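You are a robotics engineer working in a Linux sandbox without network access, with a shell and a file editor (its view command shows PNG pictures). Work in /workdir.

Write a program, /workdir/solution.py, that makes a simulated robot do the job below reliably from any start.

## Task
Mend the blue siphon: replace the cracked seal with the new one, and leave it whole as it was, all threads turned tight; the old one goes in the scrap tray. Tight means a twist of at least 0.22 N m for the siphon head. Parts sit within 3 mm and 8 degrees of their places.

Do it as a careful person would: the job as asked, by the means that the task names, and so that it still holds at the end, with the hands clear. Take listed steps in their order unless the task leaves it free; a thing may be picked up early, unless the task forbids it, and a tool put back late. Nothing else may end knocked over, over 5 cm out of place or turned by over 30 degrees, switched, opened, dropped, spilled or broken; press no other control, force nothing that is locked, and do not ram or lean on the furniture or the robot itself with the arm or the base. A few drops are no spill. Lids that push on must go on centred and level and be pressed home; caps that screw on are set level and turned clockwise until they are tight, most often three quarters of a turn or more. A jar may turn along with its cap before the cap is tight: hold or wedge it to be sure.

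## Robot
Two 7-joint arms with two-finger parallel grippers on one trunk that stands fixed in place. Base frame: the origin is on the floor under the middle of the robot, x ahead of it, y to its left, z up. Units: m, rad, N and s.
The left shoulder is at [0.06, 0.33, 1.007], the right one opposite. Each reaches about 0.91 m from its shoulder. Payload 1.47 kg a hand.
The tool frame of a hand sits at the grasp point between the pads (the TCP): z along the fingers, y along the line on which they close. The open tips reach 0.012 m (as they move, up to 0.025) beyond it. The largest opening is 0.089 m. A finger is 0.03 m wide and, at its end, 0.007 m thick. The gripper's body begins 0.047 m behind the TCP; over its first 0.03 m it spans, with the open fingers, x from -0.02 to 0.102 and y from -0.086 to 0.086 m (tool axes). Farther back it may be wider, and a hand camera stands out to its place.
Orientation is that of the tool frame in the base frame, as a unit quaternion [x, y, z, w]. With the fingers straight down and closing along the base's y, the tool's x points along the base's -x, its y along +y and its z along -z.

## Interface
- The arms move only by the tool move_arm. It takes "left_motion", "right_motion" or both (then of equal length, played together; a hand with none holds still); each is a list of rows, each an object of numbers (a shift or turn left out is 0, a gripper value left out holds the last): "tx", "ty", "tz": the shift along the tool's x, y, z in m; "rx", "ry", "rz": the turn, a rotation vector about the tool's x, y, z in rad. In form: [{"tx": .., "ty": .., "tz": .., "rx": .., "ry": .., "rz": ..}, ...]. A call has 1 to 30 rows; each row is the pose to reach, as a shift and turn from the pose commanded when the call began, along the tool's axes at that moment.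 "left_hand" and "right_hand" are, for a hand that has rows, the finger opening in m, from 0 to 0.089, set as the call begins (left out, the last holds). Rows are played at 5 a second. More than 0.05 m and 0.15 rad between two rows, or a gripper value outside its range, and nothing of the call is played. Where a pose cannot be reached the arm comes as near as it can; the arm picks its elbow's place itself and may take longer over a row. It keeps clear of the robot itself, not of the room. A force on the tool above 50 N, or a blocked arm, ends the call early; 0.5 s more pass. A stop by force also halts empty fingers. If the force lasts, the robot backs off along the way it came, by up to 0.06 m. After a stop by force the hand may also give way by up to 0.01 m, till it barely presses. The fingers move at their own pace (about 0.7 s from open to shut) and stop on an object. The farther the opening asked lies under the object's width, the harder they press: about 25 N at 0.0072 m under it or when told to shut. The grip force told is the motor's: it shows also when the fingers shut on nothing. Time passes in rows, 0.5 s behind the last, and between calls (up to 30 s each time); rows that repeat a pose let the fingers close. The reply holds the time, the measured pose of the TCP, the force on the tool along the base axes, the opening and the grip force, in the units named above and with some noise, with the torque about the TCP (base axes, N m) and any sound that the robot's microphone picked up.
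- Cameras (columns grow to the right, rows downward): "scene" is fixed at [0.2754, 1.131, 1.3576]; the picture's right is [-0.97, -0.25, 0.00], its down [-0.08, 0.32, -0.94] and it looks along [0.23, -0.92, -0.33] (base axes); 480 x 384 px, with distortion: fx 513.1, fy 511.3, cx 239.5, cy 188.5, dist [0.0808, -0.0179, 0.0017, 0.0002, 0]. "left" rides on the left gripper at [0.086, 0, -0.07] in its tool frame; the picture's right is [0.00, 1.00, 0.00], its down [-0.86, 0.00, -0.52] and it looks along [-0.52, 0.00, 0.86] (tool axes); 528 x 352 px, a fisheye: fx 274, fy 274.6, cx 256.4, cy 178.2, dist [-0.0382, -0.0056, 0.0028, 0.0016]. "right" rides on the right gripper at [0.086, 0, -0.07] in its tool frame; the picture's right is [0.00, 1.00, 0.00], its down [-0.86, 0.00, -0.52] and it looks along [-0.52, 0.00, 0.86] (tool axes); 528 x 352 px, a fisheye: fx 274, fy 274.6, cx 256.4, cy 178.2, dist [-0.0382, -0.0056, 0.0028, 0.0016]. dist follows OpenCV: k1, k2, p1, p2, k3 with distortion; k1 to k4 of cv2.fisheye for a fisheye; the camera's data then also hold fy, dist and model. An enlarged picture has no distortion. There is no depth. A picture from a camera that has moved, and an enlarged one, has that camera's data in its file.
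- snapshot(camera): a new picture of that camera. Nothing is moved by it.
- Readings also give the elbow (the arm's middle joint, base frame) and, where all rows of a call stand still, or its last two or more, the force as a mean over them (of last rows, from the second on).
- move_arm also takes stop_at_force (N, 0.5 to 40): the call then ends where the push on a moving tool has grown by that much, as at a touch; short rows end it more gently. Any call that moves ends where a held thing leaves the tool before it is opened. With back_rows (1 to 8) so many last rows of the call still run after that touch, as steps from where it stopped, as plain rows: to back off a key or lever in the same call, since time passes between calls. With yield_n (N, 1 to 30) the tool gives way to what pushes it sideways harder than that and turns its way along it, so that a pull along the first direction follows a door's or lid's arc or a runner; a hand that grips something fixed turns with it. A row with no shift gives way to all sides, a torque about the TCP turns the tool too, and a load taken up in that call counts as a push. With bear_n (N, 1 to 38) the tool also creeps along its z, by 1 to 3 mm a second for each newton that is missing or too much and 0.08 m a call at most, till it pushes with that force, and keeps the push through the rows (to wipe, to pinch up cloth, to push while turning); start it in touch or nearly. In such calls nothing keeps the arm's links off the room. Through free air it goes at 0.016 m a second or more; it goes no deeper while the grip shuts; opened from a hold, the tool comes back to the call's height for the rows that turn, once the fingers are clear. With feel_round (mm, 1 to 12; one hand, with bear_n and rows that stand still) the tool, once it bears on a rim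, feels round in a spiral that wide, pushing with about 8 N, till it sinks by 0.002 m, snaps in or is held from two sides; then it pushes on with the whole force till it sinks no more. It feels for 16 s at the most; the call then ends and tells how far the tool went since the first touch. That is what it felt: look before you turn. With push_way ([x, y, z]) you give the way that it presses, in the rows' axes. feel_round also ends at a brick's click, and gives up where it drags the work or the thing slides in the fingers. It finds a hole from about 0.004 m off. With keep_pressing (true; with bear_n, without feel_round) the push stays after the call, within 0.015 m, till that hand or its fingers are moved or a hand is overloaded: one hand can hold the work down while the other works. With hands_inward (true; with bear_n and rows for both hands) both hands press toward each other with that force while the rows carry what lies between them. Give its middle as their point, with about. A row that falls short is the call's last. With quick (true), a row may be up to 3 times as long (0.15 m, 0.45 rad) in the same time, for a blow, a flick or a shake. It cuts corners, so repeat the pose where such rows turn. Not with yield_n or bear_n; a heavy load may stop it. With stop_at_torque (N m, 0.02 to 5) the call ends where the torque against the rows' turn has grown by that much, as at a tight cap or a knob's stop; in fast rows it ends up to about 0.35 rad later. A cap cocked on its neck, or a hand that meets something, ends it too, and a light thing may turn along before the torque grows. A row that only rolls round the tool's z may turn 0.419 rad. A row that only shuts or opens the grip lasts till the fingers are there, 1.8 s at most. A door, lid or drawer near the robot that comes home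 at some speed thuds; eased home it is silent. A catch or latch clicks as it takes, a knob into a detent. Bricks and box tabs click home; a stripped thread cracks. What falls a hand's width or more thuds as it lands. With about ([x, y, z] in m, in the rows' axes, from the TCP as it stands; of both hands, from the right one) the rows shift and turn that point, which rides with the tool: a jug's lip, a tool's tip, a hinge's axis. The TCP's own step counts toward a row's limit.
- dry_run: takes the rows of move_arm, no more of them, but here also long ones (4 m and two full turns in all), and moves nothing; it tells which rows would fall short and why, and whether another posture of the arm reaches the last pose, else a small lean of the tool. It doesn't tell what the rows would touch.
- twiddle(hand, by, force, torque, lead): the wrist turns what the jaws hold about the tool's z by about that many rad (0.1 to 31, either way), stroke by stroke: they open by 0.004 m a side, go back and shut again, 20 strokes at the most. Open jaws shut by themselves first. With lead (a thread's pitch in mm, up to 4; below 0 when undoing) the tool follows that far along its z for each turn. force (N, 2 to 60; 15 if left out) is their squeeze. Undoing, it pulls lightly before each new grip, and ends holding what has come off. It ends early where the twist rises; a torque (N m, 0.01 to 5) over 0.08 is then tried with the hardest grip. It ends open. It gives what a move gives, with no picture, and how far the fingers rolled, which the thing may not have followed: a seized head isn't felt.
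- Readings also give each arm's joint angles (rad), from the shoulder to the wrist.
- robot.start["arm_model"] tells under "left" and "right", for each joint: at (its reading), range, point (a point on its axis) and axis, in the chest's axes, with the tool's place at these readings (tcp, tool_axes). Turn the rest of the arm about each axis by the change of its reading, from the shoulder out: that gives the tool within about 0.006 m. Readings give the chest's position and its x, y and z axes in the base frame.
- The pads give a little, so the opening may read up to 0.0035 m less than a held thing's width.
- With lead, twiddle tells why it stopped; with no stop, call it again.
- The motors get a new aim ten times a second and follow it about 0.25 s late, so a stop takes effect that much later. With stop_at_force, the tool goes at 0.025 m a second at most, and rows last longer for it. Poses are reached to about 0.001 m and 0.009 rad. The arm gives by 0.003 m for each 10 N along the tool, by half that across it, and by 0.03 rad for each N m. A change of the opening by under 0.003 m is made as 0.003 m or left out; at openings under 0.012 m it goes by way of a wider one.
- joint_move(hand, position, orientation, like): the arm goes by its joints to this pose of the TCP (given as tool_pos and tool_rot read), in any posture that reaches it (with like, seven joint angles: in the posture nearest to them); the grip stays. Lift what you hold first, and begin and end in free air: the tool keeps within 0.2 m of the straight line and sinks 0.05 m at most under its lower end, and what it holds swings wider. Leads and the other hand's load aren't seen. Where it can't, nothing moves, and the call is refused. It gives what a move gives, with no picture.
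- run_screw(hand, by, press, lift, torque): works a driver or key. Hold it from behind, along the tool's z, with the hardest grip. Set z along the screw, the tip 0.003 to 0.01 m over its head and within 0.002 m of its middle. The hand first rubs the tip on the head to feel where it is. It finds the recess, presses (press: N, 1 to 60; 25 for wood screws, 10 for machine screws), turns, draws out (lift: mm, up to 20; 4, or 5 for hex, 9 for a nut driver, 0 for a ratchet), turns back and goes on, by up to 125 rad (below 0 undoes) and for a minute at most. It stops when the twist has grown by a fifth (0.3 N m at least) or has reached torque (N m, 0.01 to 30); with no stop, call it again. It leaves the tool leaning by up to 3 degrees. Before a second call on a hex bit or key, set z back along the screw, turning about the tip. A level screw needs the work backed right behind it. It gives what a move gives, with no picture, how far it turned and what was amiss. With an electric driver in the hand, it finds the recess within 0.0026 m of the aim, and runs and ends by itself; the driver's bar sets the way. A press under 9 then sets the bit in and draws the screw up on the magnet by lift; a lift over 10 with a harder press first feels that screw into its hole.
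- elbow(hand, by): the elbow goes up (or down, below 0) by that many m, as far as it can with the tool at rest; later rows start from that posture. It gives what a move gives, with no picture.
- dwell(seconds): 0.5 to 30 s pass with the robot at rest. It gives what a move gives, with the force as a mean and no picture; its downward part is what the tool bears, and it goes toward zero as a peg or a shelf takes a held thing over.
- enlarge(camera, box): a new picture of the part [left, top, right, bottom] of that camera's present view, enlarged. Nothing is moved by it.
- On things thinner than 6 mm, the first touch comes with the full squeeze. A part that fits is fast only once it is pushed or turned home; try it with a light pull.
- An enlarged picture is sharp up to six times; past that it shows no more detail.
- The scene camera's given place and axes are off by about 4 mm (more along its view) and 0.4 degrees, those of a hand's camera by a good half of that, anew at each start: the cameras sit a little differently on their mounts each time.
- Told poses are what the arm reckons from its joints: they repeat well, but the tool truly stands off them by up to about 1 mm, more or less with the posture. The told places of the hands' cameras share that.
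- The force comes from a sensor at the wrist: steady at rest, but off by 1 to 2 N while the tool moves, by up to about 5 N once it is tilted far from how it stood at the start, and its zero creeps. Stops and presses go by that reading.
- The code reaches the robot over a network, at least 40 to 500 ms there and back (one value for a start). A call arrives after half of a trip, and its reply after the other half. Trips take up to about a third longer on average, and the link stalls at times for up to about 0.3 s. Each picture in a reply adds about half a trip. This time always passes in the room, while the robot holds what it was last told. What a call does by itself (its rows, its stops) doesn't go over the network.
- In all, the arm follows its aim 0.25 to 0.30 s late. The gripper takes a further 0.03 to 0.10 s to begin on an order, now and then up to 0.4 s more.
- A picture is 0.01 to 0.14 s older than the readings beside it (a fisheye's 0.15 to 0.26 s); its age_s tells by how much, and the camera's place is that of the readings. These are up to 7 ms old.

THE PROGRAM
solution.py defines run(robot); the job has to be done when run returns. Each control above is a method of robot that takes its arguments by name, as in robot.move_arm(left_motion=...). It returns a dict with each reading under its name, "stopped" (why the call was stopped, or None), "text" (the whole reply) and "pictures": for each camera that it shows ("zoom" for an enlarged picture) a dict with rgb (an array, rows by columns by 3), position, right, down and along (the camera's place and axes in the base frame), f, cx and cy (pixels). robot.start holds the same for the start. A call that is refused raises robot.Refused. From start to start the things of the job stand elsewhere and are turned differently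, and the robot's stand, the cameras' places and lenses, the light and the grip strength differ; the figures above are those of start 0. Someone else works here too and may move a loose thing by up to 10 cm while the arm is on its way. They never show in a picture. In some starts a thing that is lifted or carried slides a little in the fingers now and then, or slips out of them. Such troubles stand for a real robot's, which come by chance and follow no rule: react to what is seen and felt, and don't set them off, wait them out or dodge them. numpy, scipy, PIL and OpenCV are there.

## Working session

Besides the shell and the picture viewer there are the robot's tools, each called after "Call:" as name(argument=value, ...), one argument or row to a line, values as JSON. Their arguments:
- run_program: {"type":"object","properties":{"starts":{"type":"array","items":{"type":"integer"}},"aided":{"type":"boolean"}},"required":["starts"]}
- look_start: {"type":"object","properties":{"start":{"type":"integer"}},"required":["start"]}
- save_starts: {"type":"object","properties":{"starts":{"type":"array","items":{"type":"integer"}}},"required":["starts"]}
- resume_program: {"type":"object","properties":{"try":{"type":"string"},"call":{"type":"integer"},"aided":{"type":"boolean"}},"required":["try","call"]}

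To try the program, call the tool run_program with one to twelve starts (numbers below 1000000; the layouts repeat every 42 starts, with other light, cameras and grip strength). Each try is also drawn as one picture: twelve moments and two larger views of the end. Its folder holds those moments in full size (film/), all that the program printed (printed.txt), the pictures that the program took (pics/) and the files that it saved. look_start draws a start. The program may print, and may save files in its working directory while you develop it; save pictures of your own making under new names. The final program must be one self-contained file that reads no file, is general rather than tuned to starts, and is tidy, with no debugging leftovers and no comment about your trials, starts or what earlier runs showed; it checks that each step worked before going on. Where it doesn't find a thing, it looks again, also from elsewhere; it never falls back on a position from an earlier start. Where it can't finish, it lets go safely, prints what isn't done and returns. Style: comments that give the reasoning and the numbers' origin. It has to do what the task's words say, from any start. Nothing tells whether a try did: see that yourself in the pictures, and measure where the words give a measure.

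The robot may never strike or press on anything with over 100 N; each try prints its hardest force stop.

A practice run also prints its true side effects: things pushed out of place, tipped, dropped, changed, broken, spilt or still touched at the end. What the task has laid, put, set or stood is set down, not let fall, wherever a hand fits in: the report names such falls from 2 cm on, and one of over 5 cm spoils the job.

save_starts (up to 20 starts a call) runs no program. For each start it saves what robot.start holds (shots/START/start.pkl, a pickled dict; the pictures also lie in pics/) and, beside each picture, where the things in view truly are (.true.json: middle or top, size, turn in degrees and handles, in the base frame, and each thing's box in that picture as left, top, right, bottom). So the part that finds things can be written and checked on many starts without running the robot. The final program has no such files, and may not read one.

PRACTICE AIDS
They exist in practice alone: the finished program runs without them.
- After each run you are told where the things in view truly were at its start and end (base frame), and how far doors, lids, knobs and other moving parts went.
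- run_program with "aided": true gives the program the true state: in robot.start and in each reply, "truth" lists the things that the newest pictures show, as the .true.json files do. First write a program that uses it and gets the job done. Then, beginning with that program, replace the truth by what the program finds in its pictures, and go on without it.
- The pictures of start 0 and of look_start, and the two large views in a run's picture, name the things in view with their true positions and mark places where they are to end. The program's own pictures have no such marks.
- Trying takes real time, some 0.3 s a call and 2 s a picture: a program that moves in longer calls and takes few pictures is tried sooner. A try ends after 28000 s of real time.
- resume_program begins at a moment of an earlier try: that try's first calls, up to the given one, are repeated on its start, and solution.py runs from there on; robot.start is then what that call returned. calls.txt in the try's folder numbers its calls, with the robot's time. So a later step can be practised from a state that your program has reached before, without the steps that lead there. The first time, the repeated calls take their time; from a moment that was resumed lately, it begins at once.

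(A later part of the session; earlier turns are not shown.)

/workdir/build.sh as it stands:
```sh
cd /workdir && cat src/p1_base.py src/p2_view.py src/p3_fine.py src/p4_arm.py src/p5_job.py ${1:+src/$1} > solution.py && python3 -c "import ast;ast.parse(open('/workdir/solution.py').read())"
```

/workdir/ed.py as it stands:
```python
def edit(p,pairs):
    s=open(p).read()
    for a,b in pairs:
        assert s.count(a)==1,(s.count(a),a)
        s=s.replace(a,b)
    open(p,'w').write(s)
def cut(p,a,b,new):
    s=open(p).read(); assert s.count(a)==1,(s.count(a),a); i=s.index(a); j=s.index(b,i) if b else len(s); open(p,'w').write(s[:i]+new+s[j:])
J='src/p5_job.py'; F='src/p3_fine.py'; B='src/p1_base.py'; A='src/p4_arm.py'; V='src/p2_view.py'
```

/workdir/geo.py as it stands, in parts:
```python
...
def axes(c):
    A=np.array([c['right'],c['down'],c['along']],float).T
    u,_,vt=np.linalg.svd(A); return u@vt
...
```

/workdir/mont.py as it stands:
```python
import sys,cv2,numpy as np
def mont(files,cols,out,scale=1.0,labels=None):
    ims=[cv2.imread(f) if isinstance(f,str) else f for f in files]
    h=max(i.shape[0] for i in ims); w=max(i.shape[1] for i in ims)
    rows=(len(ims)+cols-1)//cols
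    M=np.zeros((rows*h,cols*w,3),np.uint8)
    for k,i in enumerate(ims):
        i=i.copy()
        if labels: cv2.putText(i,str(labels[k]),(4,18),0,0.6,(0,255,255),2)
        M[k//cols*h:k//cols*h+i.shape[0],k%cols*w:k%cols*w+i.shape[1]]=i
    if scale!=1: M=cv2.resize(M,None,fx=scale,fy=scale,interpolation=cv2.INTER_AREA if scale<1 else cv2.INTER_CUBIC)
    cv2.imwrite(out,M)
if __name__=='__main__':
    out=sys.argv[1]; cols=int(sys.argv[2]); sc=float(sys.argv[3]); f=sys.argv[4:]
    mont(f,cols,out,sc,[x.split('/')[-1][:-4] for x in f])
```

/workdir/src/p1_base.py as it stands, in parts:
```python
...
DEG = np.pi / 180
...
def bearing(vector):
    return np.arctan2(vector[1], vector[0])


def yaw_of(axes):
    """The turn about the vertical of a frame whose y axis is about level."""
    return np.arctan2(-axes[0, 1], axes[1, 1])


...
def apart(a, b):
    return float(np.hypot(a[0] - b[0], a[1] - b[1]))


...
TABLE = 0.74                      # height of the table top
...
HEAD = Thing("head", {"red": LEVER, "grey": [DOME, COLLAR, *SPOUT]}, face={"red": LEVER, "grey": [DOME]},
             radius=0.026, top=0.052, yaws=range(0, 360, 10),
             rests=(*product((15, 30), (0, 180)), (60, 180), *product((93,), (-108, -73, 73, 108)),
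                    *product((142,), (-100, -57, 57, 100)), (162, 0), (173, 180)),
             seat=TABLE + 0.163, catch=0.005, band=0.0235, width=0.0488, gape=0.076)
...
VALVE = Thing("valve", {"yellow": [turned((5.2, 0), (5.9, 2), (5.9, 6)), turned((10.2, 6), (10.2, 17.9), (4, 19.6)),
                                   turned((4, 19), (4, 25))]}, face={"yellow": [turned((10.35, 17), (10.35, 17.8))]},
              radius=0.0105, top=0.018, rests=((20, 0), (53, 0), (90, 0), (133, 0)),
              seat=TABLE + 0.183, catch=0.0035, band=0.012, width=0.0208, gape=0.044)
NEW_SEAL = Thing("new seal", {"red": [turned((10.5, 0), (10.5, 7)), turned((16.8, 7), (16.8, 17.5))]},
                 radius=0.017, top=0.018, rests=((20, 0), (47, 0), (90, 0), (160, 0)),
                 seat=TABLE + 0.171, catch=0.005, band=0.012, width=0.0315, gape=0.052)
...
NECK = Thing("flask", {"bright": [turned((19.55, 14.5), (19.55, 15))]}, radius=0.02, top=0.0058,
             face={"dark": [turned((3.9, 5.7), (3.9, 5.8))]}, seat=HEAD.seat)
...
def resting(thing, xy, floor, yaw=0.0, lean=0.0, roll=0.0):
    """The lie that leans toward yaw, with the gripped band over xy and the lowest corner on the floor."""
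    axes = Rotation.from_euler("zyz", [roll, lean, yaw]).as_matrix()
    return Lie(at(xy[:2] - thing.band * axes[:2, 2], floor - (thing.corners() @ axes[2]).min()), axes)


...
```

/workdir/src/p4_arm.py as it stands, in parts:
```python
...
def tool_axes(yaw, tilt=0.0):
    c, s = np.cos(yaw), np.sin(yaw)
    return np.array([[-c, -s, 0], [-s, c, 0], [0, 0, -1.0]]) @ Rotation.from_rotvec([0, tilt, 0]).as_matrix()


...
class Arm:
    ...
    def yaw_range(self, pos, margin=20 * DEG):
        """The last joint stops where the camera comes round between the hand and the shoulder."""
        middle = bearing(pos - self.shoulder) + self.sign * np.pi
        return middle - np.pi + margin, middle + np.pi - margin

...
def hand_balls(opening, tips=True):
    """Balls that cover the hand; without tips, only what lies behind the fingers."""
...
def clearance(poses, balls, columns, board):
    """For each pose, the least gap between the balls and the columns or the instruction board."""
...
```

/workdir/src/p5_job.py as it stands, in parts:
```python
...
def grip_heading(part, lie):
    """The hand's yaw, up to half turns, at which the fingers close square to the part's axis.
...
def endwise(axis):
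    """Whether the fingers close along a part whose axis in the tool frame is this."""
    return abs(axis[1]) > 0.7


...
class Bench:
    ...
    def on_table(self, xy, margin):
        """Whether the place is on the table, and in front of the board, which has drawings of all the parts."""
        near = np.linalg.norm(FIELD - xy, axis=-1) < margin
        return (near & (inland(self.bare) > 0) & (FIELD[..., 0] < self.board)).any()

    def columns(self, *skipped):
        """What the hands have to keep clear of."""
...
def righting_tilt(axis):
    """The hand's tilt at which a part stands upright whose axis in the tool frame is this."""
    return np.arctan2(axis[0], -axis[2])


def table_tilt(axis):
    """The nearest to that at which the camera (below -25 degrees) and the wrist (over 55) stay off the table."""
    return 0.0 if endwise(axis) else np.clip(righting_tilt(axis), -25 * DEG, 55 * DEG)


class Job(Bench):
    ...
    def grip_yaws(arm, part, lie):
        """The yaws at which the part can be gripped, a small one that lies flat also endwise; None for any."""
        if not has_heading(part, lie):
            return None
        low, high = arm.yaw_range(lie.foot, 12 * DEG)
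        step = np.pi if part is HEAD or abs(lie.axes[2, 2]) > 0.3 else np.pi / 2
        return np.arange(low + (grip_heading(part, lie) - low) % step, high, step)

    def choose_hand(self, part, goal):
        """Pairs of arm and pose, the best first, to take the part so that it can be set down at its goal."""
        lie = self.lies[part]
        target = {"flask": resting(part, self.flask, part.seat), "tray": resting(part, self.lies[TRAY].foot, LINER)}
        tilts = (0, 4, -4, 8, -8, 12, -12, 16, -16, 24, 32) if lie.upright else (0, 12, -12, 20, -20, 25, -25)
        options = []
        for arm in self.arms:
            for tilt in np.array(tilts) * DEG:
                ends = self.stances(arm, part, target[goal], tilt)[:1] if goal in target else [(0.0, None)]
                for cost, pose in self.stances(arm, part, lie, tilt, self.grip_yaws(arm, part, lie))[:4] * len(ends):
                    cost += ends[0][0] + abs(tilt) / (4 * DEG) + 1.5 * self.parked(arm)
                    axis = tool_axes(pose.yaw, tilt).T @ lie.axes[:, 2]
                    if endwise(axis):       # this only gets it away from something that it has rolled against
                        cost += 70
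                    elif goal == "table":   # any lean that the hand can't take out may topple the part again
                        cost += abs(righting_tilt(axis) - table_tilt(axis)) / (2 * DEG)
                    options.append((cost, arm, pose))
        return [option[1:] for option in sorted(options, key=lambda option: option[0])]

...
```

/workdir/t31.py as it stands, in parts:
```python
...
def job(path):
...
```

```bash
cd /workdir && cat > t32.py <<'E'
import os; os.environ['OMP_NUM_THREADS']='1'
from t31 import *
import sys,collections
from multiprocessing import Pool
def skewed(skews):
    def f(arm,part,lie):
        y=GY(arm,part,lie)
        if y is None or part is HEAD: return y
        low,high=arm.yaw_range(lie.foot,12*DEG)
        y=(y[:,None]+np.array(skews)*DEG).ravel(); return y[(y>low)&(y<high)]
    return f
GY=Job.grip_yaws
def one(d):
    j=None
    for p in sorted(glob.glob(d+'/state_*.pkl'),key=lambda p:int(p.split('_')[-1][:-4])):
        k=job(p)
        if k.stack==[NECK,NEW_SEAL] and k.lies[VALVE].upright: j=k; break
    if j is None: return []
    rng=np.random.default_rng(1); spot=j.lies[VALVE].foot[:2]; out=[]
    for part in (VALVE,NEW_SEAL):
      if part is NEW_SEAL: j.lies[VALVE]=resting(VALVE,spot,TABLE); j.stack=[NECK]
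      n=0
      while n<6:
        xy=(spot if part is VALVE else j.dish)+rng.normal(0,.045,2)
        if not j.on_table(xy,.003) or any(apart(xy,c.xy)<c.radius*(.8 if c.radius>.05 else 1)+part.radius for c in j.columns('table',part) if c.bottom<TABLE+.015): continue
        n+=1; lie=j.lies[part]=resting(part,xy,TABLE,rng.uniform(0,7),90*DEG); r=[]
        def kind():
            o=j.choose_hand(part,'table')
            return 'none' if not o else 'end' if endwise(tool_axes(o[0][1].yaw,o[0][1].tilt).T@lie.axes[:,2]) else 'ok'
        Job.grip_yaws=staticmethod(GY); r.append(kind())
        if r[0]!='ok':
            Job.grip_yaws=staticmethod(skewed((0,-12,12))); r.append(kind())
            h=j.lies.pop(HEAD); r.append(kind()); Job.grip_yaws=staticmethod(GY); r.append(kind()); j.lies[HEAD]=h
        out.append((part.name,tuple(r),round(apart(xy,j.flask)*1000),xy))
    return out
if __name__=='__main__':
    D=sorted(glob.glob('runs/06[346]_*'))
    with Pool() as P: R=sum(P.map(one,D),[])
    for name in ('valve','new seal'):
        print(name,'(plain, skew, skew+no head, no head)')
        for k,v in collections.Counter(r[1] for r in R if r[0]==name).most_common(): print(' ',k,v,sorted(r[2] for r in R if r[:2]==(name,k))[:14] if k!=('ok',) else '')
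E
timeout 575 python3 t32.py
```

```text
valve (plain, skew, skew+no head, no head)
  ('ok',) 210 
  ('end', 'ok', 'ok', 'end') 3 [86, 99, 101]
  ('end', 'end', 'end', 'end') 1 [59]
  ('end', 'end', 'ok', 'ok') 1 [151]
  ('none', 'ok', 'ok', 'end') 1 [86]
new seal (plain, skew, skew+no head, no head)
  ('ok',) 209 
  ('end', 'ok', 'ok', 'end') 3 [70, 88, 108]
  ('end', 'end', 'end', 'end') 3 [79, 243, 289]
  ('none', 'none', 'none', 'none') 1 [218]
```

```bash
cd /workdir && cat > e17.py <<'E'
from ed import *
edit(J,[('''        return np.arange(low + (grip_heading(part, lie) - low) % step, high, step)
''','''        # Where room is tight, a small part is also taken a little askew: it falls upright from 20 degrees.
        skews = np.array([0] if part is HEAD else [0, -12, 12]) * DEG
        return np.concatenate([np.arange(low + (grip_heading(part, lie) + skew - low) % step, high, step)
                               for skew in skews])
'''),
("self.grip_yaws(arm, part, lie))[:4] * len(ends):","self.grip_yaws(arm, part, lie)) * len(ends):"),
("cost += abs(righting_tilt(axis) - table_tilt(axis)) / (2 * DEG)","cost += (abs(righting_tilt(axis) - table_tilt(axis)) + abs(axis[1])) / (2 * DEG)")])
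E
python3 e17.py && sh build.sh hooks.py && awk 'length>120' src/p*.py; cat > t33.py <<'E'
from t31 import *
j=job('runs/067_start151/state_206.pkl')
for a,p in j.choose_hand(VALVE,'table')[:8]: print(a.side,round(p.yaw/DEG),round(p.tilt/DEG),[round(1000*clearance([p],hand_balls(VALVE.gape,t),j.columns(VALVE,'table'),j.board)[0]) for t in (False,True)])
E
python3 t33.py; cat mkresume.py; head -3 runs/067_start151/calls.txt; sed -n 240,252p runs/067_start151/calls.txt | cut -c1-150
```

```text
left 246 -12 [7, 5]
left 246 -20 [10, 6]
left 246 -25 [4, 4]
left 180 -12 [5, 5]
left 0 12 [5, 5]
left 180 -20 [13, 11]
left 0 20 [14, 11]
# usage: mkresume.py RUN CALL [steps] [python snippet run before the steps]
import sys,base64,subprocess
run,call=sys.argv[1:3]; n=int(sys.argv[3]) if len(sys.argv)>3 else 24; pre=sys.argv[4] if len(sys.argv)>4 else 'pass'
subprocess.run('sh build.sh hooks.py',shell=True,check=True)
b=base64.b64encode(open(f'runs/{run}/state_{call}.pkl','rb').read()).decode()
open('solution.py','a').write(f'''
import base64
def run(robot):
    j = restore(robot, pickle.loads(base64.b64decode("{b}")))
    try:
        {pre}
        for _ in range({n}):
            try: j.step()
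            except Dropped: j.recover()
            if j.tight: break
    except Exception as e:
        print("FAILED", repr(e)); j.robot.say(traceback.format_exc())
    print(j.undone_steps(), j.robot.n)
''')
1 5.1 s move_arm
2 9.7 s move_arm
3 11.5 s move_arm
```

Call:
run_program(
  starts=[151,155,156,157,158,159,160,161,162,163,164,165],
  aided=false,
)

```text
start 151: the program ran to its end; ended at 647 s after 325 calls; force stops 0; side effects: none; picture: runs/068_start151/film.png
truly, at the start (base frame, m): siphon flask middle [0.597, 0.013, 0.829], turned -92.0 degrees; new seal middle [0.572, -0.101, 0.753], turned -98.0 degrees; siphon head middle [0.597, 0.013, 0.938], turned -92.0 degrees; scrap top [0.74, 0.155, 0.744], turned -90.0 degrees
truly, at the end (base frame, m): siphon flask middle [0.597, 0.014, 0.829], turned -91.0 degrees; new seal middle [0.597, 0.014, 0.92], turned -103.0 degrees; brass valve middle [0.597, 0.014, 0.936], turned -179.0 degrees; siphon head middle [0.597, 0.013, 0.938], turned -95.0 degrees; cracked seal middle [0.741, 0.155, 0.753], turned -96.0 degrees; scrap top [0.74, 0.155, 0.744], turned -90.0 degrees
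The siphon is mended.

start 155: the program ran to its end; ended at 642 s after 334 calls; force stops 0; side effects: none; picture: runs/068_start155/film.png
truly, at the start (base frame, m): siphon flask middle [0.608, 0.083, 0.829], turned -112.0 degrees; new seal middle [0.672, -0.034, 0.753], turned -88.0 degrees; siphon head middle [0.608, 0.082, 0.938], turned -112.0 degrees; scrap top [0.74, 0.105, 0.744], turned -90.0 degrees
truly, at the end (base frame, m): siphon flask middle [0.607, 0.083, 0.829], turned -116.0 degrees; new seal middle [0.607, 0.083, 0.92], turned -100.0 degrees; brass valve middle [0.607, 0.082, 0.936], turned -116.0 degrees; siphon head middle [0.607, 0.083, 0.938], turned -116.0 degrees; cracked seal middle [0.74, 0.105, 0.753], turned -167.0 degrees; scrap top [0.74, 0.105, 0.744], turned -90.0 degrees
The siphon is mended.

start 156: the program ran to its end; ended at 624 s after 346 calls; force stops 0; side effects: none; picture: runs/068_start156/film.png
truly, at the start (base frame, m): siphon flask middle [0.515, -0.014, 0.829], turned -120.0 degrees; new seal middle [0.668, -0.062, 0.753], turned -78.0 degrees; siphon head middle [0.515, -0.015, 0.938], turned -120.0 degrees; scrap top [0.69, 0.105, 0.744], turned -90.0 degrees; grate bar middle [0.484, -0.33, 0.757], turned 0.0 degrees; grate bar middle [0.52, -0.33, 0.757], turned 0.0 degrees
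truly, at the end (base frame, m): siphon flask middle [0.516, -0.016, 0.829], turned -117.0 degrees; new seal middle [0.516, -0.015, 0.92], turned -75.0 degrees; brass valve middle [0.516, -0.015, 0.936], turned -162.0 degrees; siphon head middle [0.516, -0.016, 0.938], turned -119.0 degrees; cracked seal middle [0.69, 0.106, 0.753], turned -120.0 degrees; scrap top [0.69, 0.105, 0.744], turned -90.0 degrees; grate bar middle [0.484, -0.33, 0.757], turned 0.0 degrees; firebrick middle [0.478, -0.483, 0.751], turned 0.0 degrees; grate bar middle [0.52, -0.33, 0.757], turned 0.0 degrees
The siphon is mended.

start 157: the program ran to its end; ended at 1320 s after 806 calls; force stops 0; side effects: none; picture: runs/068_start157/film.png
truly, at the start (base frame, m): siphon flask middle [0.547, 0.075, 0.829], turned -55.0 degrees; new seal middle [0.597, -0.15, 0.753], turned -85.0 degrees; siphon head middle [0.547, 0.075, 0.938], turned -55.0 degrees; scrap top [0.74, 0.105, 0.744], turned -90.0 degrees
truly, at the end (base frame, m): siphon flask middle [0.548, 0.075, 0.829], turned -55.0 degrees; new seal middle [0.549, 0.075, 0.92], turned -93.0 degrees; brass valve middle [0.537, -0.025, 0.75], turned 178.0 degrees; siphon head middle [0.644, -0.018, 0.775], turned -90.0 degrees; cracked seal middle [0.741, 0.106, 0.753], turned -52.0 degrees; scrap top [0.74, 0.105, 0.744], turned -90.0 degrees
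Stopped: the same step keeps failing.
Not done: the valve into the new seal; the head back on, tight.

start 158: the program ran to its end; ended at 677 s after 340 calls; force stops 0; side effects: none; picture: runs/068_start158/film.png
truly, at the start (base frame, m): siphon flask middle [0.48, -0.009, 0.829], turned -83.0 degrees; new seal middle [0.645, -0.03, 0.753], turned -110.0 degrees; siphon head middle [0.48, -0.01, 0.938], turned -83.0 degrees; scrap top [0.64, 0.105, 0.744], turned -90.0 degrees; grate bar middle [0.434, -0.33, 0.757], turned 0.0 degrees
truly, at the end (base frame, m): siphon flask middle [0.479, -0.009, 0.829], turned -83.0 degrees; new seal middle [0.479, -0.009, 0.92], turned -125.0 degrees; brass valve middle [0.479, -0.009, 0.936], turned -132.0 degrees; siphon head middle [0.479, -0.009, 0.938], turned -80.0 degrees; cracked seal middle [0.641, 0.105, 0.753], turned -85.0 degrees; scrap top [0.64, 0.105, 0.744], turned -90.0 degrees; grate bar middle [0.434, -0.33, 0.757], turned 0.0 degrees; firebrick middle [0.428, -0.483, 0.751], turned 0.0 degrees; grate bar middle [0.47, -0.33, 0.757], turned 0.0 degrees; grate bar middle [0.506, -0.33, 0.757], turned 0.0 degrees; firebrick middle [0.428, -0.569, 0.751], turned 0.0 degrees
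The siphon is mended.

start 159: the program ran to its end; ended at 471 s after 253 calls; force stops 0; side effects: none; picture: runs/068_start159/film.png
truly, at the start (base frame, m): siphon flask middle [0.5, -0.03, 0.829], turned -119.0 degrees; new seal middle [0.543, -0.209, 0.753], turned -63.0 degrees; siphon head middle [0.5, -0.031, 0.938], turned -119.0 degrees; scrap top [0.671, -0.05, 0.744], turned 178.0 degrees
truly, at the end (base frame, m): siphon flask middle [0.502, -0.031, 0.829], turned -119.0 degrees; new seal middle [0.502, -0.031, 0.92], turned -75.0 degrees; brass valve middle [0.502, -0.032, 0.936], turned -150.0 degrees; siphon head middle [0.762, -0.188, 0.775], turned -81.0 degrees; cracked seal middle [0.671, -0.05, 0.753], turned -119.0 degrees; scrap top [0.671, -0.05, 0.744], turned 178.0 degrees; grate bar middle [0.484, -0.38, 0.757], turned 0.0 degrees; grate bar middle [0.52, -0.38, 0.757], turned 0.0 degrees
Stopped: neither hand has the reach and the room to move the head.
Not done: the head back on, tight.

start 160: the program ran to its end; ended at 602 s after 329 calls; force stops 0; side effects: none; picture: runs/068_start160/film.png
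truly, at the start (base frame, m): siphon flask middle [0.484, -0.082, 0.829], turned -94.0 degrees; new seal middle [0.575, -0.206, 0.753], turned -98.0 degrees; siphon head middle [0.484, -0.083, 0.938], turned -94.0 degrees; scrap top [0.641, 0.004, 0.744], turned 42.0 degrees
truly, at the end (base frame, m): siphon flask middle [0.485, -0.082, 0.829], turned -95.0 degrees; new seal middle [0.484, -0.081, 0.92], turned -107.0 degrees; brass valve middle [0.484, -0.082, 0.936], turned -94.0 degrees; siphon head middle [0.485, -0.082, 0.938], turned -94.0 degrees; cracked seal middle [0.642, 0.005, 0.753], turned -95.0 degrees; scrap top [0.641, 0.004, 0.744], turned 42.0 degrees; grate bar middle [0.484, -0.38, 0.757], turned 0.0 degrees; grate bar middle [0.52, -0.38, 0.757], turned 0.0 degrees
The siphon is mended.

start 161: the program ran to its end; ended at 718 s after 346 calls; force stops 0; side effects: none; picture: runs/068_start161/film.png
truly, at the start (base frame, m): siphon flask middle [0.642, -0.077, 0.829], turned -122.0 degrees; new seal middle [0.666, -0.21, 0.753], turned -78.0 degrees; siphon head middle [0.642, -0.077, 0.938], turned -122.0 degrees; scrap top [0.74, 0.055, 0.744], turned -90.0 degrees
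truly, at the end (base frame, m): siphon flask middle [0.642, -0.078, 0.829], turned -121.0 degrees; new seal middle [0.642, -0.078, 0.92], turned -77.0 degrees; brass valve middle [0.642, -0.078, 0.936], turned -131.0 degrees; siphon head middle [0.641, -0.078, 0.938], turned -122.0 degrees; cracked seal middle [0.741, 0.054, 0.753], turned -147.0 degrees; scrap top [0.741, 0.055, 0.744], turned -90.0 degrees
The siphon is mended.

start 162: the program ran to its end; ended at 659 s after 330 calls; force stops 0; side effects: none; picture: runs/068_start162/film.png
truly, at the start (base frame, m): siphon flask middle [0.4, 0.14, 0.829], turned -56.0 degrees; new seal middle [0.489, 0.0, 0.753], turned -127.0 degrees; siphon head middle [0.401, 0.139, 0.938], turned -56.0 degrees; scrap top [0.59, 0.205, 0.744], turned -90.0 degrees; spares dish middle [0.489, 0.0, 0.746], turned -127.0 degrees; grate bar middle [0.456, -0.23, 0.757], turned 0.0 degrees; grate bar middle [0.492, -0.23, 0.757], turned 0.0 degrees; grate bar middle [0.42, -0.23, 0.757], turned 0.0 degrees; grate bar middle [0.528, -0.23, 0.757], turned 0.0 degrees; grate bar middle [0.384, -0.23, 0.757], turned 0.0 degrees; grate bar middle [0.564, -0.23, 0.757], turned 0.0 degrees; bar rest middle [0.51, -0.23, 0.746], turned -90.0 degrees; grate bar middle [0.6, -0.23, 0.757], turned 0.0 degrees; scrap tray middle [0.59, 0.205, 0.754], turned -90.0 degrees; grate bar middle [0.636, -0.23, 0.757], turned 0.0 degrees
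truly, at the end (base frame, m): siphon flask middle [0.4, 0.139, 0.829], turned -54.0 degrees; new seal middle [0.4, 0.139, 0.92], turned -129.0 degrees; brass valve middle [0.399, 0.139, 0.936], turned -165.0 degrees; siphon head middle [0.4, 0.139, 0.938], turned -58.0 degrees; cracked seal middle [0.589, 0.206, 0.753], turned -59.0 degrees; scrap top [0.59, 0.205, 0.744], turned -90.0 degrees; firebrick middle [0.378, -0.383, 0.751], turned 0.0 degrees; firebrick middle [0.378, -0.469, 0.751], turned 0.0 degrees; grate bar middle [0.384, -0.23, 0.757], turned 0.0 degrees; grate bar middle [0.42, -0.23, 0.757], turned 0.0 degrees
The siphon is mended.

start 163: the program ran to its end; ended at 590 s after 316 calls; force stops 0; side effects: none; picture: runs/068_start163/film.png
truly, at the start (base frame, m): siphon flask middle [0.606, -0.12, 0.829], turned -78.0 degrees; new seal middle [0.691, -0.256, 0.753], turned -76.0 degrees; siphon head middle [0.606, -0.121, 0.938], turned -78.0 degrees; scrap top [0.756, -0.096, 0.744], turned 99.0 degrees
truly, at the end (base frame, m): siphon flask middle [0.606, -0.12, 0.829], turned -79.0 degrees; new seal middle [0.605, -0.119, 0.92], turned -63.0 degrees; brass valve middle [0.605, -0.119, 0.936], turned -110.0 degrees; siphon head middle [0.606, -0.12, 0.938], turned -83.0 degrees; cracked seal middle [0.756, -0.095, 0.753], turned 178.0 degrees; scrap top [0.756, -0.096, 0.744], turned 99.0 degrees
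The siphon is mended.

start 164: the program ran to its end; ended at 645 s after 326 calls; force stops 0; side effects: none; picture: runs/068_start164/film.png
truly, at the start (base frame, m): siphon flask middle [0.451, -0.012, 0.829], turned -130.0 degrees; new seal middle [0.428, -0.198, 0.753], turned -106.0 degrees; siphon head middle [0.451, -0.012, 0.938], turned -130.0 degrees; scrap top [0.639, -0.093, 0.744], turned -97.0 degrees; spares dish middle [0.428, -0.198, 0.746], turned -106.0 degrees; grate bar middle [0.434, -0.38, 0.757], turned 0.0 degrees
truly, at the end (base frame, m): siphon flask middle [0.452, -0.011, 0.829], turned -129.0 degrees; new seal middle [0.452, -0.011, 0.92], turned -111.0 degrees; brass valve middle [0.451, -0.01, 0.936], turned 130.0 degrees; siphon head middle [0.452, -0.012, 0.938], turned -128.0 degrees; cracked seal middle [0.64, -0.09, 0.753], turned -105.0 degrees; scrap top [0.639, -0.093, 0.744], turned -97.0 degrees; grate bar middle [0.434, -0.38, 0.757], turned 0.0 degrees; grate bar middle [0.47, -0.38, 0.757], turned 0.0 degrees; firebrick middle [0.428, -0.533, 0.751], turned 0.0 degrees; grate bar middle [0.506, -0.38, 0.757], turned 0.0 degrees
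The siphon is mended.

start 165: the program ran to its end; ended at 580 s after 321 calls; force stops 0; side effects: none; picture: runs/068_start165/film.png
truly, at the start (base frame, m): siphon flask middle [0.499, -0.029, 0.829], turned -40.0 degrees; new seal middle [0.53, -0.205, 0.753], turned -96.0 degrees; siphon head middle [0.5, -0.03, 0.938], turned -40.0 degrees; scrap top [0.672, -0.057, 0.744], turned 168.0 degrees; spares dish middle [0.53, -0.205, 0.746], turned -96.0 degrees; grate bar middle [0.484, -0.38, 0.757], turned 0.0 degrees
truly, at the end (base frame, m): siphon flask middle [0.501, -0.029, 0.829], turned -41.0 degrees; new seal middle [0.501, -0.03, 0.92], turned -90.0 degrees; brass valve middle [0.501, -0.03, 0.936], turned -70.0 degrees; siphon head middle [0.501, -0.029, 0.938], turned -40.0 degrees; cracked seal middle [0.672, -0.058, 0.753], turned -60.0 degrees; scrap top [0.672, -0.057, 0.744], turned 168.0 degrees; grate bar middle [0.484, -0.38, 0.757], turned 0.0 degrees; grate bar middle [0.52, -0.38, 0.757], turned 0.0 degrees
The siphon is mended.
```

```bash
cd /workdir; cut -c1-190 runs/068_start157/log.txt | sed -n 12,110p
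```

```text
85 leave_head -> 915
110 lower left  -> -0.40
115 look l head yaw 270 [645.2 -16.4 774.7] y -90.2 lean 0 q [0.84] dguess [ 1.  -0.2 -0.3]
115 choose_hand valve table -> ('left', 272, 0)
119 look l valve yaw 272 [548.7  75.6 938.9] y -0.0 lean 0 q [0.73] dguess [ 0.2 -0.   3.4]
127 take left valve  -> True
132 lower left  -> -0.30
139 look l valve yaw 152 [537.2 -36.2 752.8] y -160.0 lean 0 q [1.0] dguess [0.9 0.3 0.3]
139 move valve table -> None
139 choose_hand cracked seal tray -> ('left', 152, 4)
144 look l cracked seal yaw 152 [548.6  75.4 919.7] y -0.0 lean 0 q [0.99] dguess [-0.   0.5 -0.3]
152 take left cracked seal  -> True
156 look l scrap tray yaw 152 [741.  106.1 754. ] y -0.1 lean 0 q [0.61] dguess [-7.  -1.9  0. ]
161 lower left  -> -0.70
166 look l scrap tray yaw 152 [741.1 106.  754. ] y -0.1 lean 0 q [0.65] dguess [ 0.2 -0.1  0. ]
169 look l cracked seal yaw 152 [741.7 107.1 753.7] y -0.8 lean 0 q [0.99] dguess [0.2 0.8 0.7]
169 move cracked seal tray -> None
169 choose_hand new seal flask -> ('left', 118, 4)
175 look l new seal yaw 118 [ 597.8 -149.   752.5] y 4.2 lean 0 q [1.0] dguess [ 1.8  3.  -0.5]
183 take left new seal  -> True
183 seating_yaw left  -> 104
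187 look l flask yaw 104 [549.   75.8 829. ] y -0.0 lean 0 q [1.0] dguess [0.3 0.4 0. ]
187 seating_yaw left  -> 104
192 lower left  -> 6.50
192   tap 6.50
194   tap 6.70
196   tap -0.00
201 look l new seal yaw 104 [548.8  75.7 920.2] y -10.0 lean 0 q [0.99] dguess [1.1 0.7 0.2]
201 move new seal flask -> None
201 choose_hand valve flask -> ('left', 52, 0)
205 look l valve yaw 12 [537.5 -36.2 752.9] y -160.0 lean 0 q [1.0] dguess [0.4 0.  0.4]
215 take left valve  -> True
215 seating_yaw left  -> 53
216   ! left stopped in row 8 (left hand): the held thing left the tool; the commanded pose is now the measured one [('heard', 'thud')]
222 look l valve yaw 12 [522.7 -29.8 750.5] y 150.6 lean 93 q [0.41] dguess [-3.7  0.7 11.1]
227 look l valve yaw 162 [521.5 -29.6 750.4] y 150.9 lean 92 q [0.39] dguess [-4.9  0.8 10.7]
233 look l valve yaw -8 [522.8 -30.1 750.6] y 150.4 lean 95 q [0.45] dguess [ 1.2 -0.6  0.8]
233 recover -> None
233 choose_hand valve table -> ('left', -18, -25)
236 look l valve yaw -18 [522.7 -29.9 750.6] y 150.6 lean 94 q [0.42] dguess [-0.1  0.3 -0. ]
244 take left valve  -> False
244 move valve flask -> None
244 choose_hand valve table -> ('right', -41, 0)
253 look r valve yaw -41 [521.7 -28.3 750.5] y 150.8 lean 94 q [0.44] dguess [-1.   1.6 -0.3]
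261 take right valve  -> True
266 lower right  -> 1.70
272 look r valve yaw -88 [540.9 -23.4 750.3] y 87.8 lean 91 q [0.39] dguess [ 4.7  0.3 10.6]
277 look r valve yaw 2 [539.  -22.4 750.6] y 89.0 lean 86 q [0.39] dguess [3.1 1.3 9.8]
282 look r valve yaw -88 [540.7 -23.4 750.5] y 87.6 lean 93 q [0.4] dguess [ 1.4 -1.   1.5]
282 move valve flask -> None
282 choose_hand valve table -> ('right', -272, 0)
288 look r valve yaw -192 [539.9 -24.9 750.4] y 88.2 lean 92 q [0.52] dguess [-0.7 -1.5 -0.4]
298 take right valve  -> True
303 lower right  -> -0.50
308 look r valve yaw -217 [510.6 -26.1 751.2] y 124.6 lean 80 q [0.33] dguess [ 1.2 -4.6  9. ]
311 look r valve yaw -127 [512.5 -26.4 750.4] y 126.3 lean 92 q [0.43] dguess [ 3.4 -4.8 10.9]
311 move valve flask -> None
311 choose_hand valve table -> ('right', -54, 0)
315 look r valve yaw -54 [512.1 -25.2 750.4] y 125.9 lean 92 q [0.42] dguess [-0.4  1.1  0. ]
323 take right valve  -> True
328 lower right  -> 2.10
334 look r valve yaw -88 [536.9 -23.3 750.3] y 92.5 lean 92 q [0.42] dguess [ 1.6 -0.3 10.7]
339 look r valve yaw 2 [535.1 -22.5 750.2] y 92.8 lean 90 q [0.4] dguess [-0.1  0.5 10.2]
344 look r valve yaw -88 [536.7 -23.5 750.5] y 92.6 lean 93 q [0.46] dguess [ 1.6 -0.9  1. ]
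344 move valve flask -> None
344 choose_hand valve table -> ('right', -267, 0)
350 look r valve yaw -187 [536.2 -24.5 750.4] y 92.7 lean 92 q [0.42] dguess [-0.5 -1.1 -0.4]
360 take right valve  -> True
365 lower right  -> -0.30
370 look r valve yaw -217 [511.8 -28.2 750.3] y 123.9 lean 92 q [0.37] dguess [ 2.  -6.7 10.7]
373 look r valve yaw -127 [513.3 -27.3 750.4] y 124.4 lean 92 q [0.39] dguess [ 3.6 -5.8 10.9]
373 move valve flask -> None
373 choose_hand valve table -> ('right', -56, 0)
377 look r valve yaw -56 [513.  -26.2 750.4] y 124.1 lean 92 q [0.39] dguess [-0.4  1.1 -0. ]
385 take right valve  -> True
390 lower right  -> 1.90
396 look r valve yaw -88 [536.9 -23.5 750.3] y 91.8 lean 92 q [0.41] dguess [ 1.4  0.  10.7]
401 look r valve yaw 2 [535.4 -23.1 750.3] y 92.0 lean 91 q [0.41] dguess [-0.1  0.5 10.4]
406 look r valve yaw -88 [536.8 -23.6 750.5] y 91.8 lean 94 q [0.43] dguess [ 1.4 -0.5  1. ]
406 move valve flask -> None
406 choose_hand valve table -> ('right', -268, 0)
412 look r valve yaw -188 [535.9 -24.8 750.4] y 92.2 lean 93 q [0.53] dguess [-0.8 -1.2 -0.3]
422 take right valve  -> True
427 lower right  -> 1.30
432 look r valve yaw -217 [515.6 -31.2 750.4] y 123.0 lean 92 q [0.4] dguess [ 5.6 -9.7 10.8]
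435 look r valve yaw -127 [516.8 -30.4 750.5] y 123.8 lean 93 q [0.45] dguess [ 7.  -8.8 11.1]
435 move valve flask -> None
435 choose_hand valve table -> ('right', -56, 0)
439 look r valve yaw -56 [516.4 -29.2 750.4] y 123.2 lean 92 q [0.43] dguess [-0.5  1.1 -0.2]
447 take right valve  -> True
452 lower right  -> 2.20
458 look r valve yaw -88 [536.6 -24.5 750.3] y 92.3 lean 91 q [0.38] dguess [ 0.8 -0.7 10.6]
463 look r valve yaw 2 [535.  -23.5 750.3] y 92.3 lean 91 q [0.42] dguess [-0.8  0.2 10.5]
468 look r valve yaw -88 [536.5 -24.4 750.5] y 92.3 lean 94 q [0.45] dguess [ 1.4 -0.8  0.8]
468 move valve flask -> None
468 choose_hand valve table -> ('right', -268, 0)
474 look r valve yaw -188 [535.7 -25.9 750.4] y 92.5 lean 93 q [0.57] dguess [-0.7 -1.5 -0.3]
484 take right valve  -> True
489 lower right  -> -0.10
```

```bash
cd /workdir && cut -c1-190 runs/068_start159/log.txt | grep -v "^ \|File" | sed -n '11,16p;36,70p'; grep -c "left the tool" runs/068_start151/moves.txt; grep -A12 "left the tool" runs/068_start151/log.txt | cut -c1-170
```

```text
75 leave_head -> 861
87 leave_head -> 1041
111 lower right  -> -0.10
116 look r head yaw -79 [ 684.6 -212.6  774.8] y -79.6 lean 0 q [0.82] dguess [ 0.5  0.2 -0.2]
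116 choose_hand valve table -> ('right', -76, 0)
120 look r valve yaw -76 [502.5 -31.5 938.3] y -0.0 lean 0 q [0.76] dguess [ 2.3 -0.4  2.8]
189   tap 6.50
191   tap -0.10
196 look r new seal yaw -157 [501.4 -31.5 919.6] y 15.6 lean 0 q [0.99] dguess [-0.3  0.1 -0.4]
196 move new seal flask -> None
196 choose_hand valve flask -> ('right', -105, 0)
201 look r valve yaw -145 [472.6  80.5 751.4] y -29.3 lean 0 q [1.0] dguess [ 0.1 -0.2 -1.1]
211 take right valve  -> True
211 seating_yaw right  -> -106
215 look r new seal yaw -106 [501.9 -32.3 919.3] y 15.6 lean 0 q [0.97] dguess [ 0.4 -0.8 -0.7]
215 seating_yaw right  -> -106
219 lower right  -> -0.00
219   tap -0.00
224 look r valve yaw -106 [502.2 -32.6 935. ] y -30.2 lean 0 q [1.0] dguess [ 0.3 -0.4 -0.5]
224 move valve flask -> None
228 look r head yaw -80 [ 684.3 -212.2  774.9] y -79.7 lean 0 q [0.81] dguess [-0.3  0.3 -0.1]
237 take right head  -> False
237 set_head_on -> False
240 look r head NONE None
243 look r head NONE None
246 scan right head    -> [array([ 766.1, -187.2,  740. ])]
249 look r head yaw -100 [ 761.7 -188.2  774.6] y -80.7 lean 0 q [0.87] dguess [-4.4 -1.  -0.4]
249 take right head  -> False
249 set_head_on -> False
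249 choose_hand head table -> []
249 choose_hand head table -> []
249 Traceback (most recent call last):
<run_path>.Unfinished: neither hand has the reach and the room to move the head

249 calls 249
1
```

```bash
cd /workdir && grep -E "^(23[4-9]|24[0-5]) " runs/068_start157/moves.txt | cut -c1-300; ls runs/068_start157/*.pkl | head -12 | tr '\n' ' '; ls runs/068_start157/pics/*.png | sed -n 28,50p | xargs -n1 basename | tr '\n' ' '; grep -h "take .*False" runs/06[3-8]_*/log.txt | awk '{print $3,$4,$5}' | sort | uniq -c; grep -l "take .*False" runs/06[3-8]_*/log.txt
```

```text
234 t413.6 l n2 [0.5703, -0.0443, 0.8154] yaw -17.9 tilt 0.0 F[0.2, 0.7, -0.2] T[-0.09, 0.02, -0.01] w0.044 0.0 q[0.841, 0.735, -0.278, 1.459, 0.222, 0.979, -2.946] el[0.2269, 0.1651, 1.1908]  []
237 t416.8 l n1 [0.5704, -0.0432, 0.8393] yaw -17.8 tilt 0.1 F[0.0, 0.8, -0.3] T[-0.11, 0.0, -0.02] w0.044 0.0 q[0.838, 0.7, -0.279, 1.445, 0.208, 1.028, -2.937] el[0.223, 0.1711, 1.1991]  []
238 t418.4 l n4 [0.5144, -0.0275, 0.8406] yaw -17.4 tilt -25.0 F[0.4, 0.7, 0.0] T[-0.08, 0.05, -0.05] w0.044 0.0 q[1.159, 0.375, -0.473, 2.169, -0.056, 0.237, -2.646] el[0.1419, 0.202, 1.263]  []
239 t419.5 l n1 [0.5153, -0.028, 0.8099] yaw -17.3 tilt -24.9 F[0.4, 0.9, 0.0] T[-0.12, 0.04, -0.07] w0.044 0.1 q[1.15, 0.456, -0.457, 2.169, 0.026, 0.166, -2.693] el[0.151, 0.1831, 1.2489]  []
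242 t422.8 l n5 [0.5143, -0.0283, 0.7901] yaw -17.3 tilt -24.9 F[-0.8, -1.1, 0.3] T[0.06, 0.0, 0.05] w0.0436 0.0 q[1.131, 0.503, -0.431, 2.169, 0.031, 0.12, -2.686] el[0.158, 0.1741, 1.241]  []
243 t424.2 l n5 [0.5152, -0.0273, 0.7829] yaw -17.0 tilt -25.0 F[-0.2, 0.0, 0.2] T[0.01, -0.01, -0.01] w0.044 0.1 q[1.131, 0.524, -0.433, 2.166, 0.026, 0.106, -2.674] el[0.16, 0.1698, 1.237] stopped in row 4 (left hand): the force on the tool changed by as much as was asked; the commanded pose now l
244 t425.5 l n3 [0.5145, -0.0273, 0.8103] yaw -17.6 tilt -24.9 F[0.2, 0.7, -0.3] T[-0.08, 0.01, -0.06] w0.044 0.1 q[1.126, 0.445, -0.435, 2.176, 0.002, 0.161, -2.684] el[0.1529, 0.187, 1.2509]  []
245 t426.6 l n2 [0.5145, -0.0266, 0.8494] yaw -17.6 tilt -24.9 F[0.3, 0.4, 0.0] T[-0.04, 0.02, -0.03] w0.044 0.1 q[1.159, 0.353, -0.476, 2.169, -0.052, 0.257, -2.66] el[0.14, 0.2069, 1.2662]  []
runs/068_start157/state_0.pkl runs/068_start157/state_115.pkl runs/068_start157/state_139.pkl runs/068_start157/state_169.pkl runs/068_start157/state_201.pkl runs/068_start157/state_233.pkl runs/068_start157/state_244.pkl runs/068_start157/state_282.pkl runs/068_start157/state_311.pkl runs/068_start157/state_344.pkl runs/068_start157/state_373.pkl runs/068_start157/state_406.pkl 242_zoom.png 248_zoom.png 261_zoom.png 266_zoom.png 272_zoom.png 276_zoom.png 281_zoom.png 294_zoom.png 297_zoom.png 314_zoom.png 320_zoom.png 325_zoom.png 331_zoom.png 336_zoom.png 352_zoom.png 356_zoom.png 360_zoom.png 363_zoom.png 380_zoom.png 385_zoom.png 390_zoom.png 397_zoom.png 402_zoom.png      24 left cracked seal
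      3 left head ->
      6 left new seal
      5 left valve ->
      1 right cracked seal
      2 right head ->
      5 right valve ->
runs/063_start113/log.txt
runs/063_start118/log.txt
runs/064_start130/log.txt
runs/065_start1007/log.txt
runs/065_start1009/log.txt
runs/065_start1010/log.txt
runs/065_start1011/log.txt
runs/065_start1012/log.txt
runs/065_start1013/log.txt
runs/065_start1014/log.txt
runs/065_start1016/log.txt
runs/066_start145/log.txt
runs/066_start148/log.txt
runs/067_start149/log.txt
runs/068_start157/log.txt
runs/068_start159/log.txt
```

```bash
cd /workdir && python3 mont.py my/m157.png 4 0.7 runs/068_start157/pics/{272,276,281,294,297,314,320,325}_zoom.png; cat > t33.py <<'E'
from t31 import *
j=job('runs/068_start157/state_233.pkl'); print(j.lies[HEAD].foot*1000,yaw_of(j.lies[HEAD].axes)/DEG,j.flask*1000,j.dish*1000,j.board)
for st in (233,282,311):
    j=job('runs/068_start157/state_%d.pkl'%st); lie=j.lies[VALVE]; print(st,lie.foot*1000,bearing(lie.axes[:,2])/DEG)
    for a,p in j.choose_hand(VALVE,'table')[:5]: print(' ',a.side,round(p.yaw/DEG),round(p.tilt/DEG),p.pos*1000,[round(1000*clearance([p],hand_balls(VALVE.gape,t),j.columns(VALVE,'table'),j.board)[0]) for t in (False,True)],round(righting_tilt(tool_axes(p.yaw,p.tilt).T@lie.axes[:,2])/DEG))
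E
python3 t33.py
```

```text
[645.2 -16.3 740. ] -90.23440104225449 [549.   75.8] [ 596. -152.] 0.9240000000000006
233 [533.6 -36.3 751.6] 150.38272797664644
  left -18 -25 [514.8 -27.7 770. ] [4, 4] 70
  right -18 -25 [514.8 -27.7 770. ] [4, 4] 70
  right -42 0 [523.3 -30.4 771.6] [7, 7] 95
  right -30 12 [527.  -32.5 771.2] [11, 11] 107
  left -18 12 [527.4 -31.7 771.2] [3, 3] 107
282 [540.2 -35.9 751.3] 87.61631102336521
  right -272 0 [540.7 -23.9 771.5] [5, 5] -93
  left 88 0 [540.7 -23.9 771.5] [5, 5] -93
  right -92 25 [540.4 -32.8 770. ] [4, 4] 118
  left 268 25 [540.4 -32.8 770. ] [4, 4] 118
  right -260 0 [540.7 -23.9 771.5] [8, 8] -94
311 [519.9 -36.5 750.9] 126.27872147851632
  right -54 0 [512.8 -26.8 771.4] [11, 11] 92
  left 306 0 [512.8 -26.8 771.4] [11, 11] 92
  right -66 0 [512.8 -26.8 771.4] [6, 6] 92
  right -42 0 [512.8 -26.8 771.4] [4, 4] 92
  right -54 12 [515.3 -30.3 771. ] [23, 23] 104
```

View /workdir/my/m157.png

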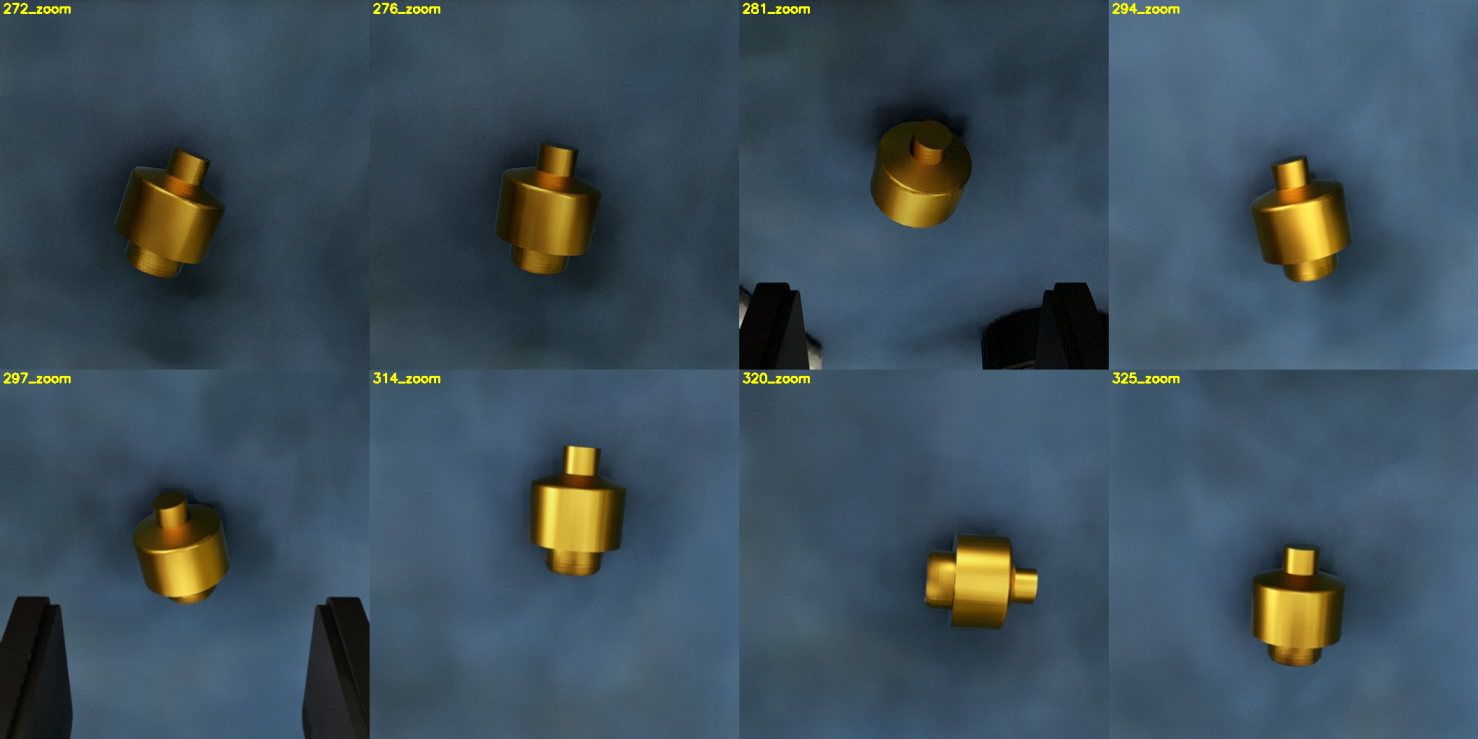

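```bash
cd /workdir && grep -n "def take_head_off" -A52 src/p5_job.py; grep -n "free_spot\|grip_yaws" src/*.py
```

```text
727:    def take_head_off(self):
728-        turner = self.turner
729-        self.park(self.holder)
730-        turner.fingers(HEAD.gape)
731-        self.hold_flask()
732-        if self.first_yaw is None:
733-            self.first_yaw = yaw_of(self.lies[HEAD].axes)
734-        high = turner.yaw_range(at(self.flask, 0), 12 * DEG)[1]
735-        for _ in range(14):         # a stroke is half a turn or more, so this is twice the thread
736-            self.grip_head(0)
737-            self.stroke(min(high - turner.pose.yaw, max(THREAD + 45 * DEG - self.undone, 60 * DEG)))
738-            if self.undone > THREAD + 20 * DEG:
739-                # A light pull shows whether the thread has let go.
740-                seated = turner.pose
741-                if not turner.go(raised(seated, 0.005), step=0.001, free=False, stop_at_force=4):
742-                    turner.go(seated, step=0.002, free=False, stop_at_force=4)
743-                    break
744-                turner.go(seated, free=False)
745-            self.leave_head()
746-            self.watch_head()
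747-        else:
748-            raise Unfinished("the head doesn't come off")
749-        self.let_flask_go()
750-        turner.fingers(HEAD.width - PINCH)
751-        self.lift(turner, HEAD)
752-        self.set_aside(turner)
753-        self.find(turner, HEAD)
754-
755-    def set_head_on(self):
756-        """Fetch the head and set it on the thread's start. True with it there, still gripped, and the flask held."""
757-        turner, lie = self.turner, self.lies[HEAD]
758-        # The thread takes the head at any yaw and is tight THREAD later: so this yaw ends as the first one was.
759-        turn = self.first_yaw + THREAD - yaw_of(lie.axes)
760-        low, high = turner.yaw_range(at(self.flask, 0), 12 * DEG)
761-        yaws = [yaw + np.array([0, -15, 15]) * DEG for yaw in self.grip_yaws(turner, HEAD, lie)]
762-        stances = [(cost + 3 * abs(np.sin(pose.yaw - yaw_of(lie.axes))), pose) for cost, pose in
763-                   self.stances(turner, HEAD, lie, 0.0, np.concatenate(yaws))
764-                   if low + 15 * DEG < turner.wound(at(self.flask, 0), pose.yaw + turn) < high - 5 * DEG]
765-        if not (lie.upright and stances):
766-            self.move(HEAD, "table")
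767-            return False
768-        if not self.take(turner, HEAD, min(stances, key=lambda stance: stance[0])[1]):
769-            return False
770-        yaw = turner.wound(at(self.flask, 0), turner.pose.yaw + self.first_yaw + THREAD - yaw_of(turner.carried().axes))
771-        self.hold_flask(yaw)
772-        if self.is_next(HEAD):
773-            pose = self.set_pose(turner, self.flask, HEAD.seat + LOOSE, yaw, 0.0)
774-            short = self.lower(turner, pose)
775-            # The collar has a third of a millimetre of play. Metal slides on metal, and the flask is held.
776-            for _ in range(3):
777-                if not HEAD.is_on_edge(short):
778-                    break
779-                turner.press(8, feel_round=4)
src/hooks.py:119:    xy, yaw = j.free_spot(arm, part, down * DEG, lambda p: np.mean(arm.yaw_range(p)) + np.array([-60, -45, 45, 60]) * DEG)
src/p5_job.py:328:    def free_spot(self, arm, part, tilt, yaws):
src/p5_job.py:376:    def grip_yaws(arm, part, lie):
src/p5_job.py:396:                for cost, pose in self.stances(arm, part, lie, tilt, self.grip_yaws(arm, part, lie)) * len(ends):
src/p5_job.py:560:            xy, yaw = self.free_spot(arm, arm.load, tilt, yaws)
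src/p5_job.py:698:            pose = grip_pose(HEAD, lie, self.grip_yaws(turner, HEAD, lie)[which], 0.0)
src/p5_job.py:761:        yaws = [yaw + np.array([0, -15, 15]) * DEG for yaw in self.grip_yaws(turner, HEAD, lie)]
src/x_top.py:7:        for cost, pose in j.stances(a, part, lie, -25 * DEG, j.grip_yaws(a, part, lie)):
src/x_top.py:13:    xy, yaw = j.free_spot(arm, part, 55 * DEG, lambda p: [y for y in np.mean(arm.yaw_range(p)) + np.array([-90, -75, -60, 60, 75, 90]) * DEG if apart(p[:2] + 0.2 * heading(y), j.flask) > 0.15])
src/x_top.py:18:    ys = np.concatenate([y + np.array([-25, 25]) * DEG for y in j.grip_yaws(arm, HEAD, lie)])
src/x_top.py:22:    xy, yaw = j.free_spot(arm, HEAD, down, lambda p: [y for y in np.mean(arm.yaw_range(p)) + np.array([-90, -75, -60, 60, 75, 90]) * DEG if apart(p[:2] + 0.2 * heading(y), j.flask) > 0.15])
```

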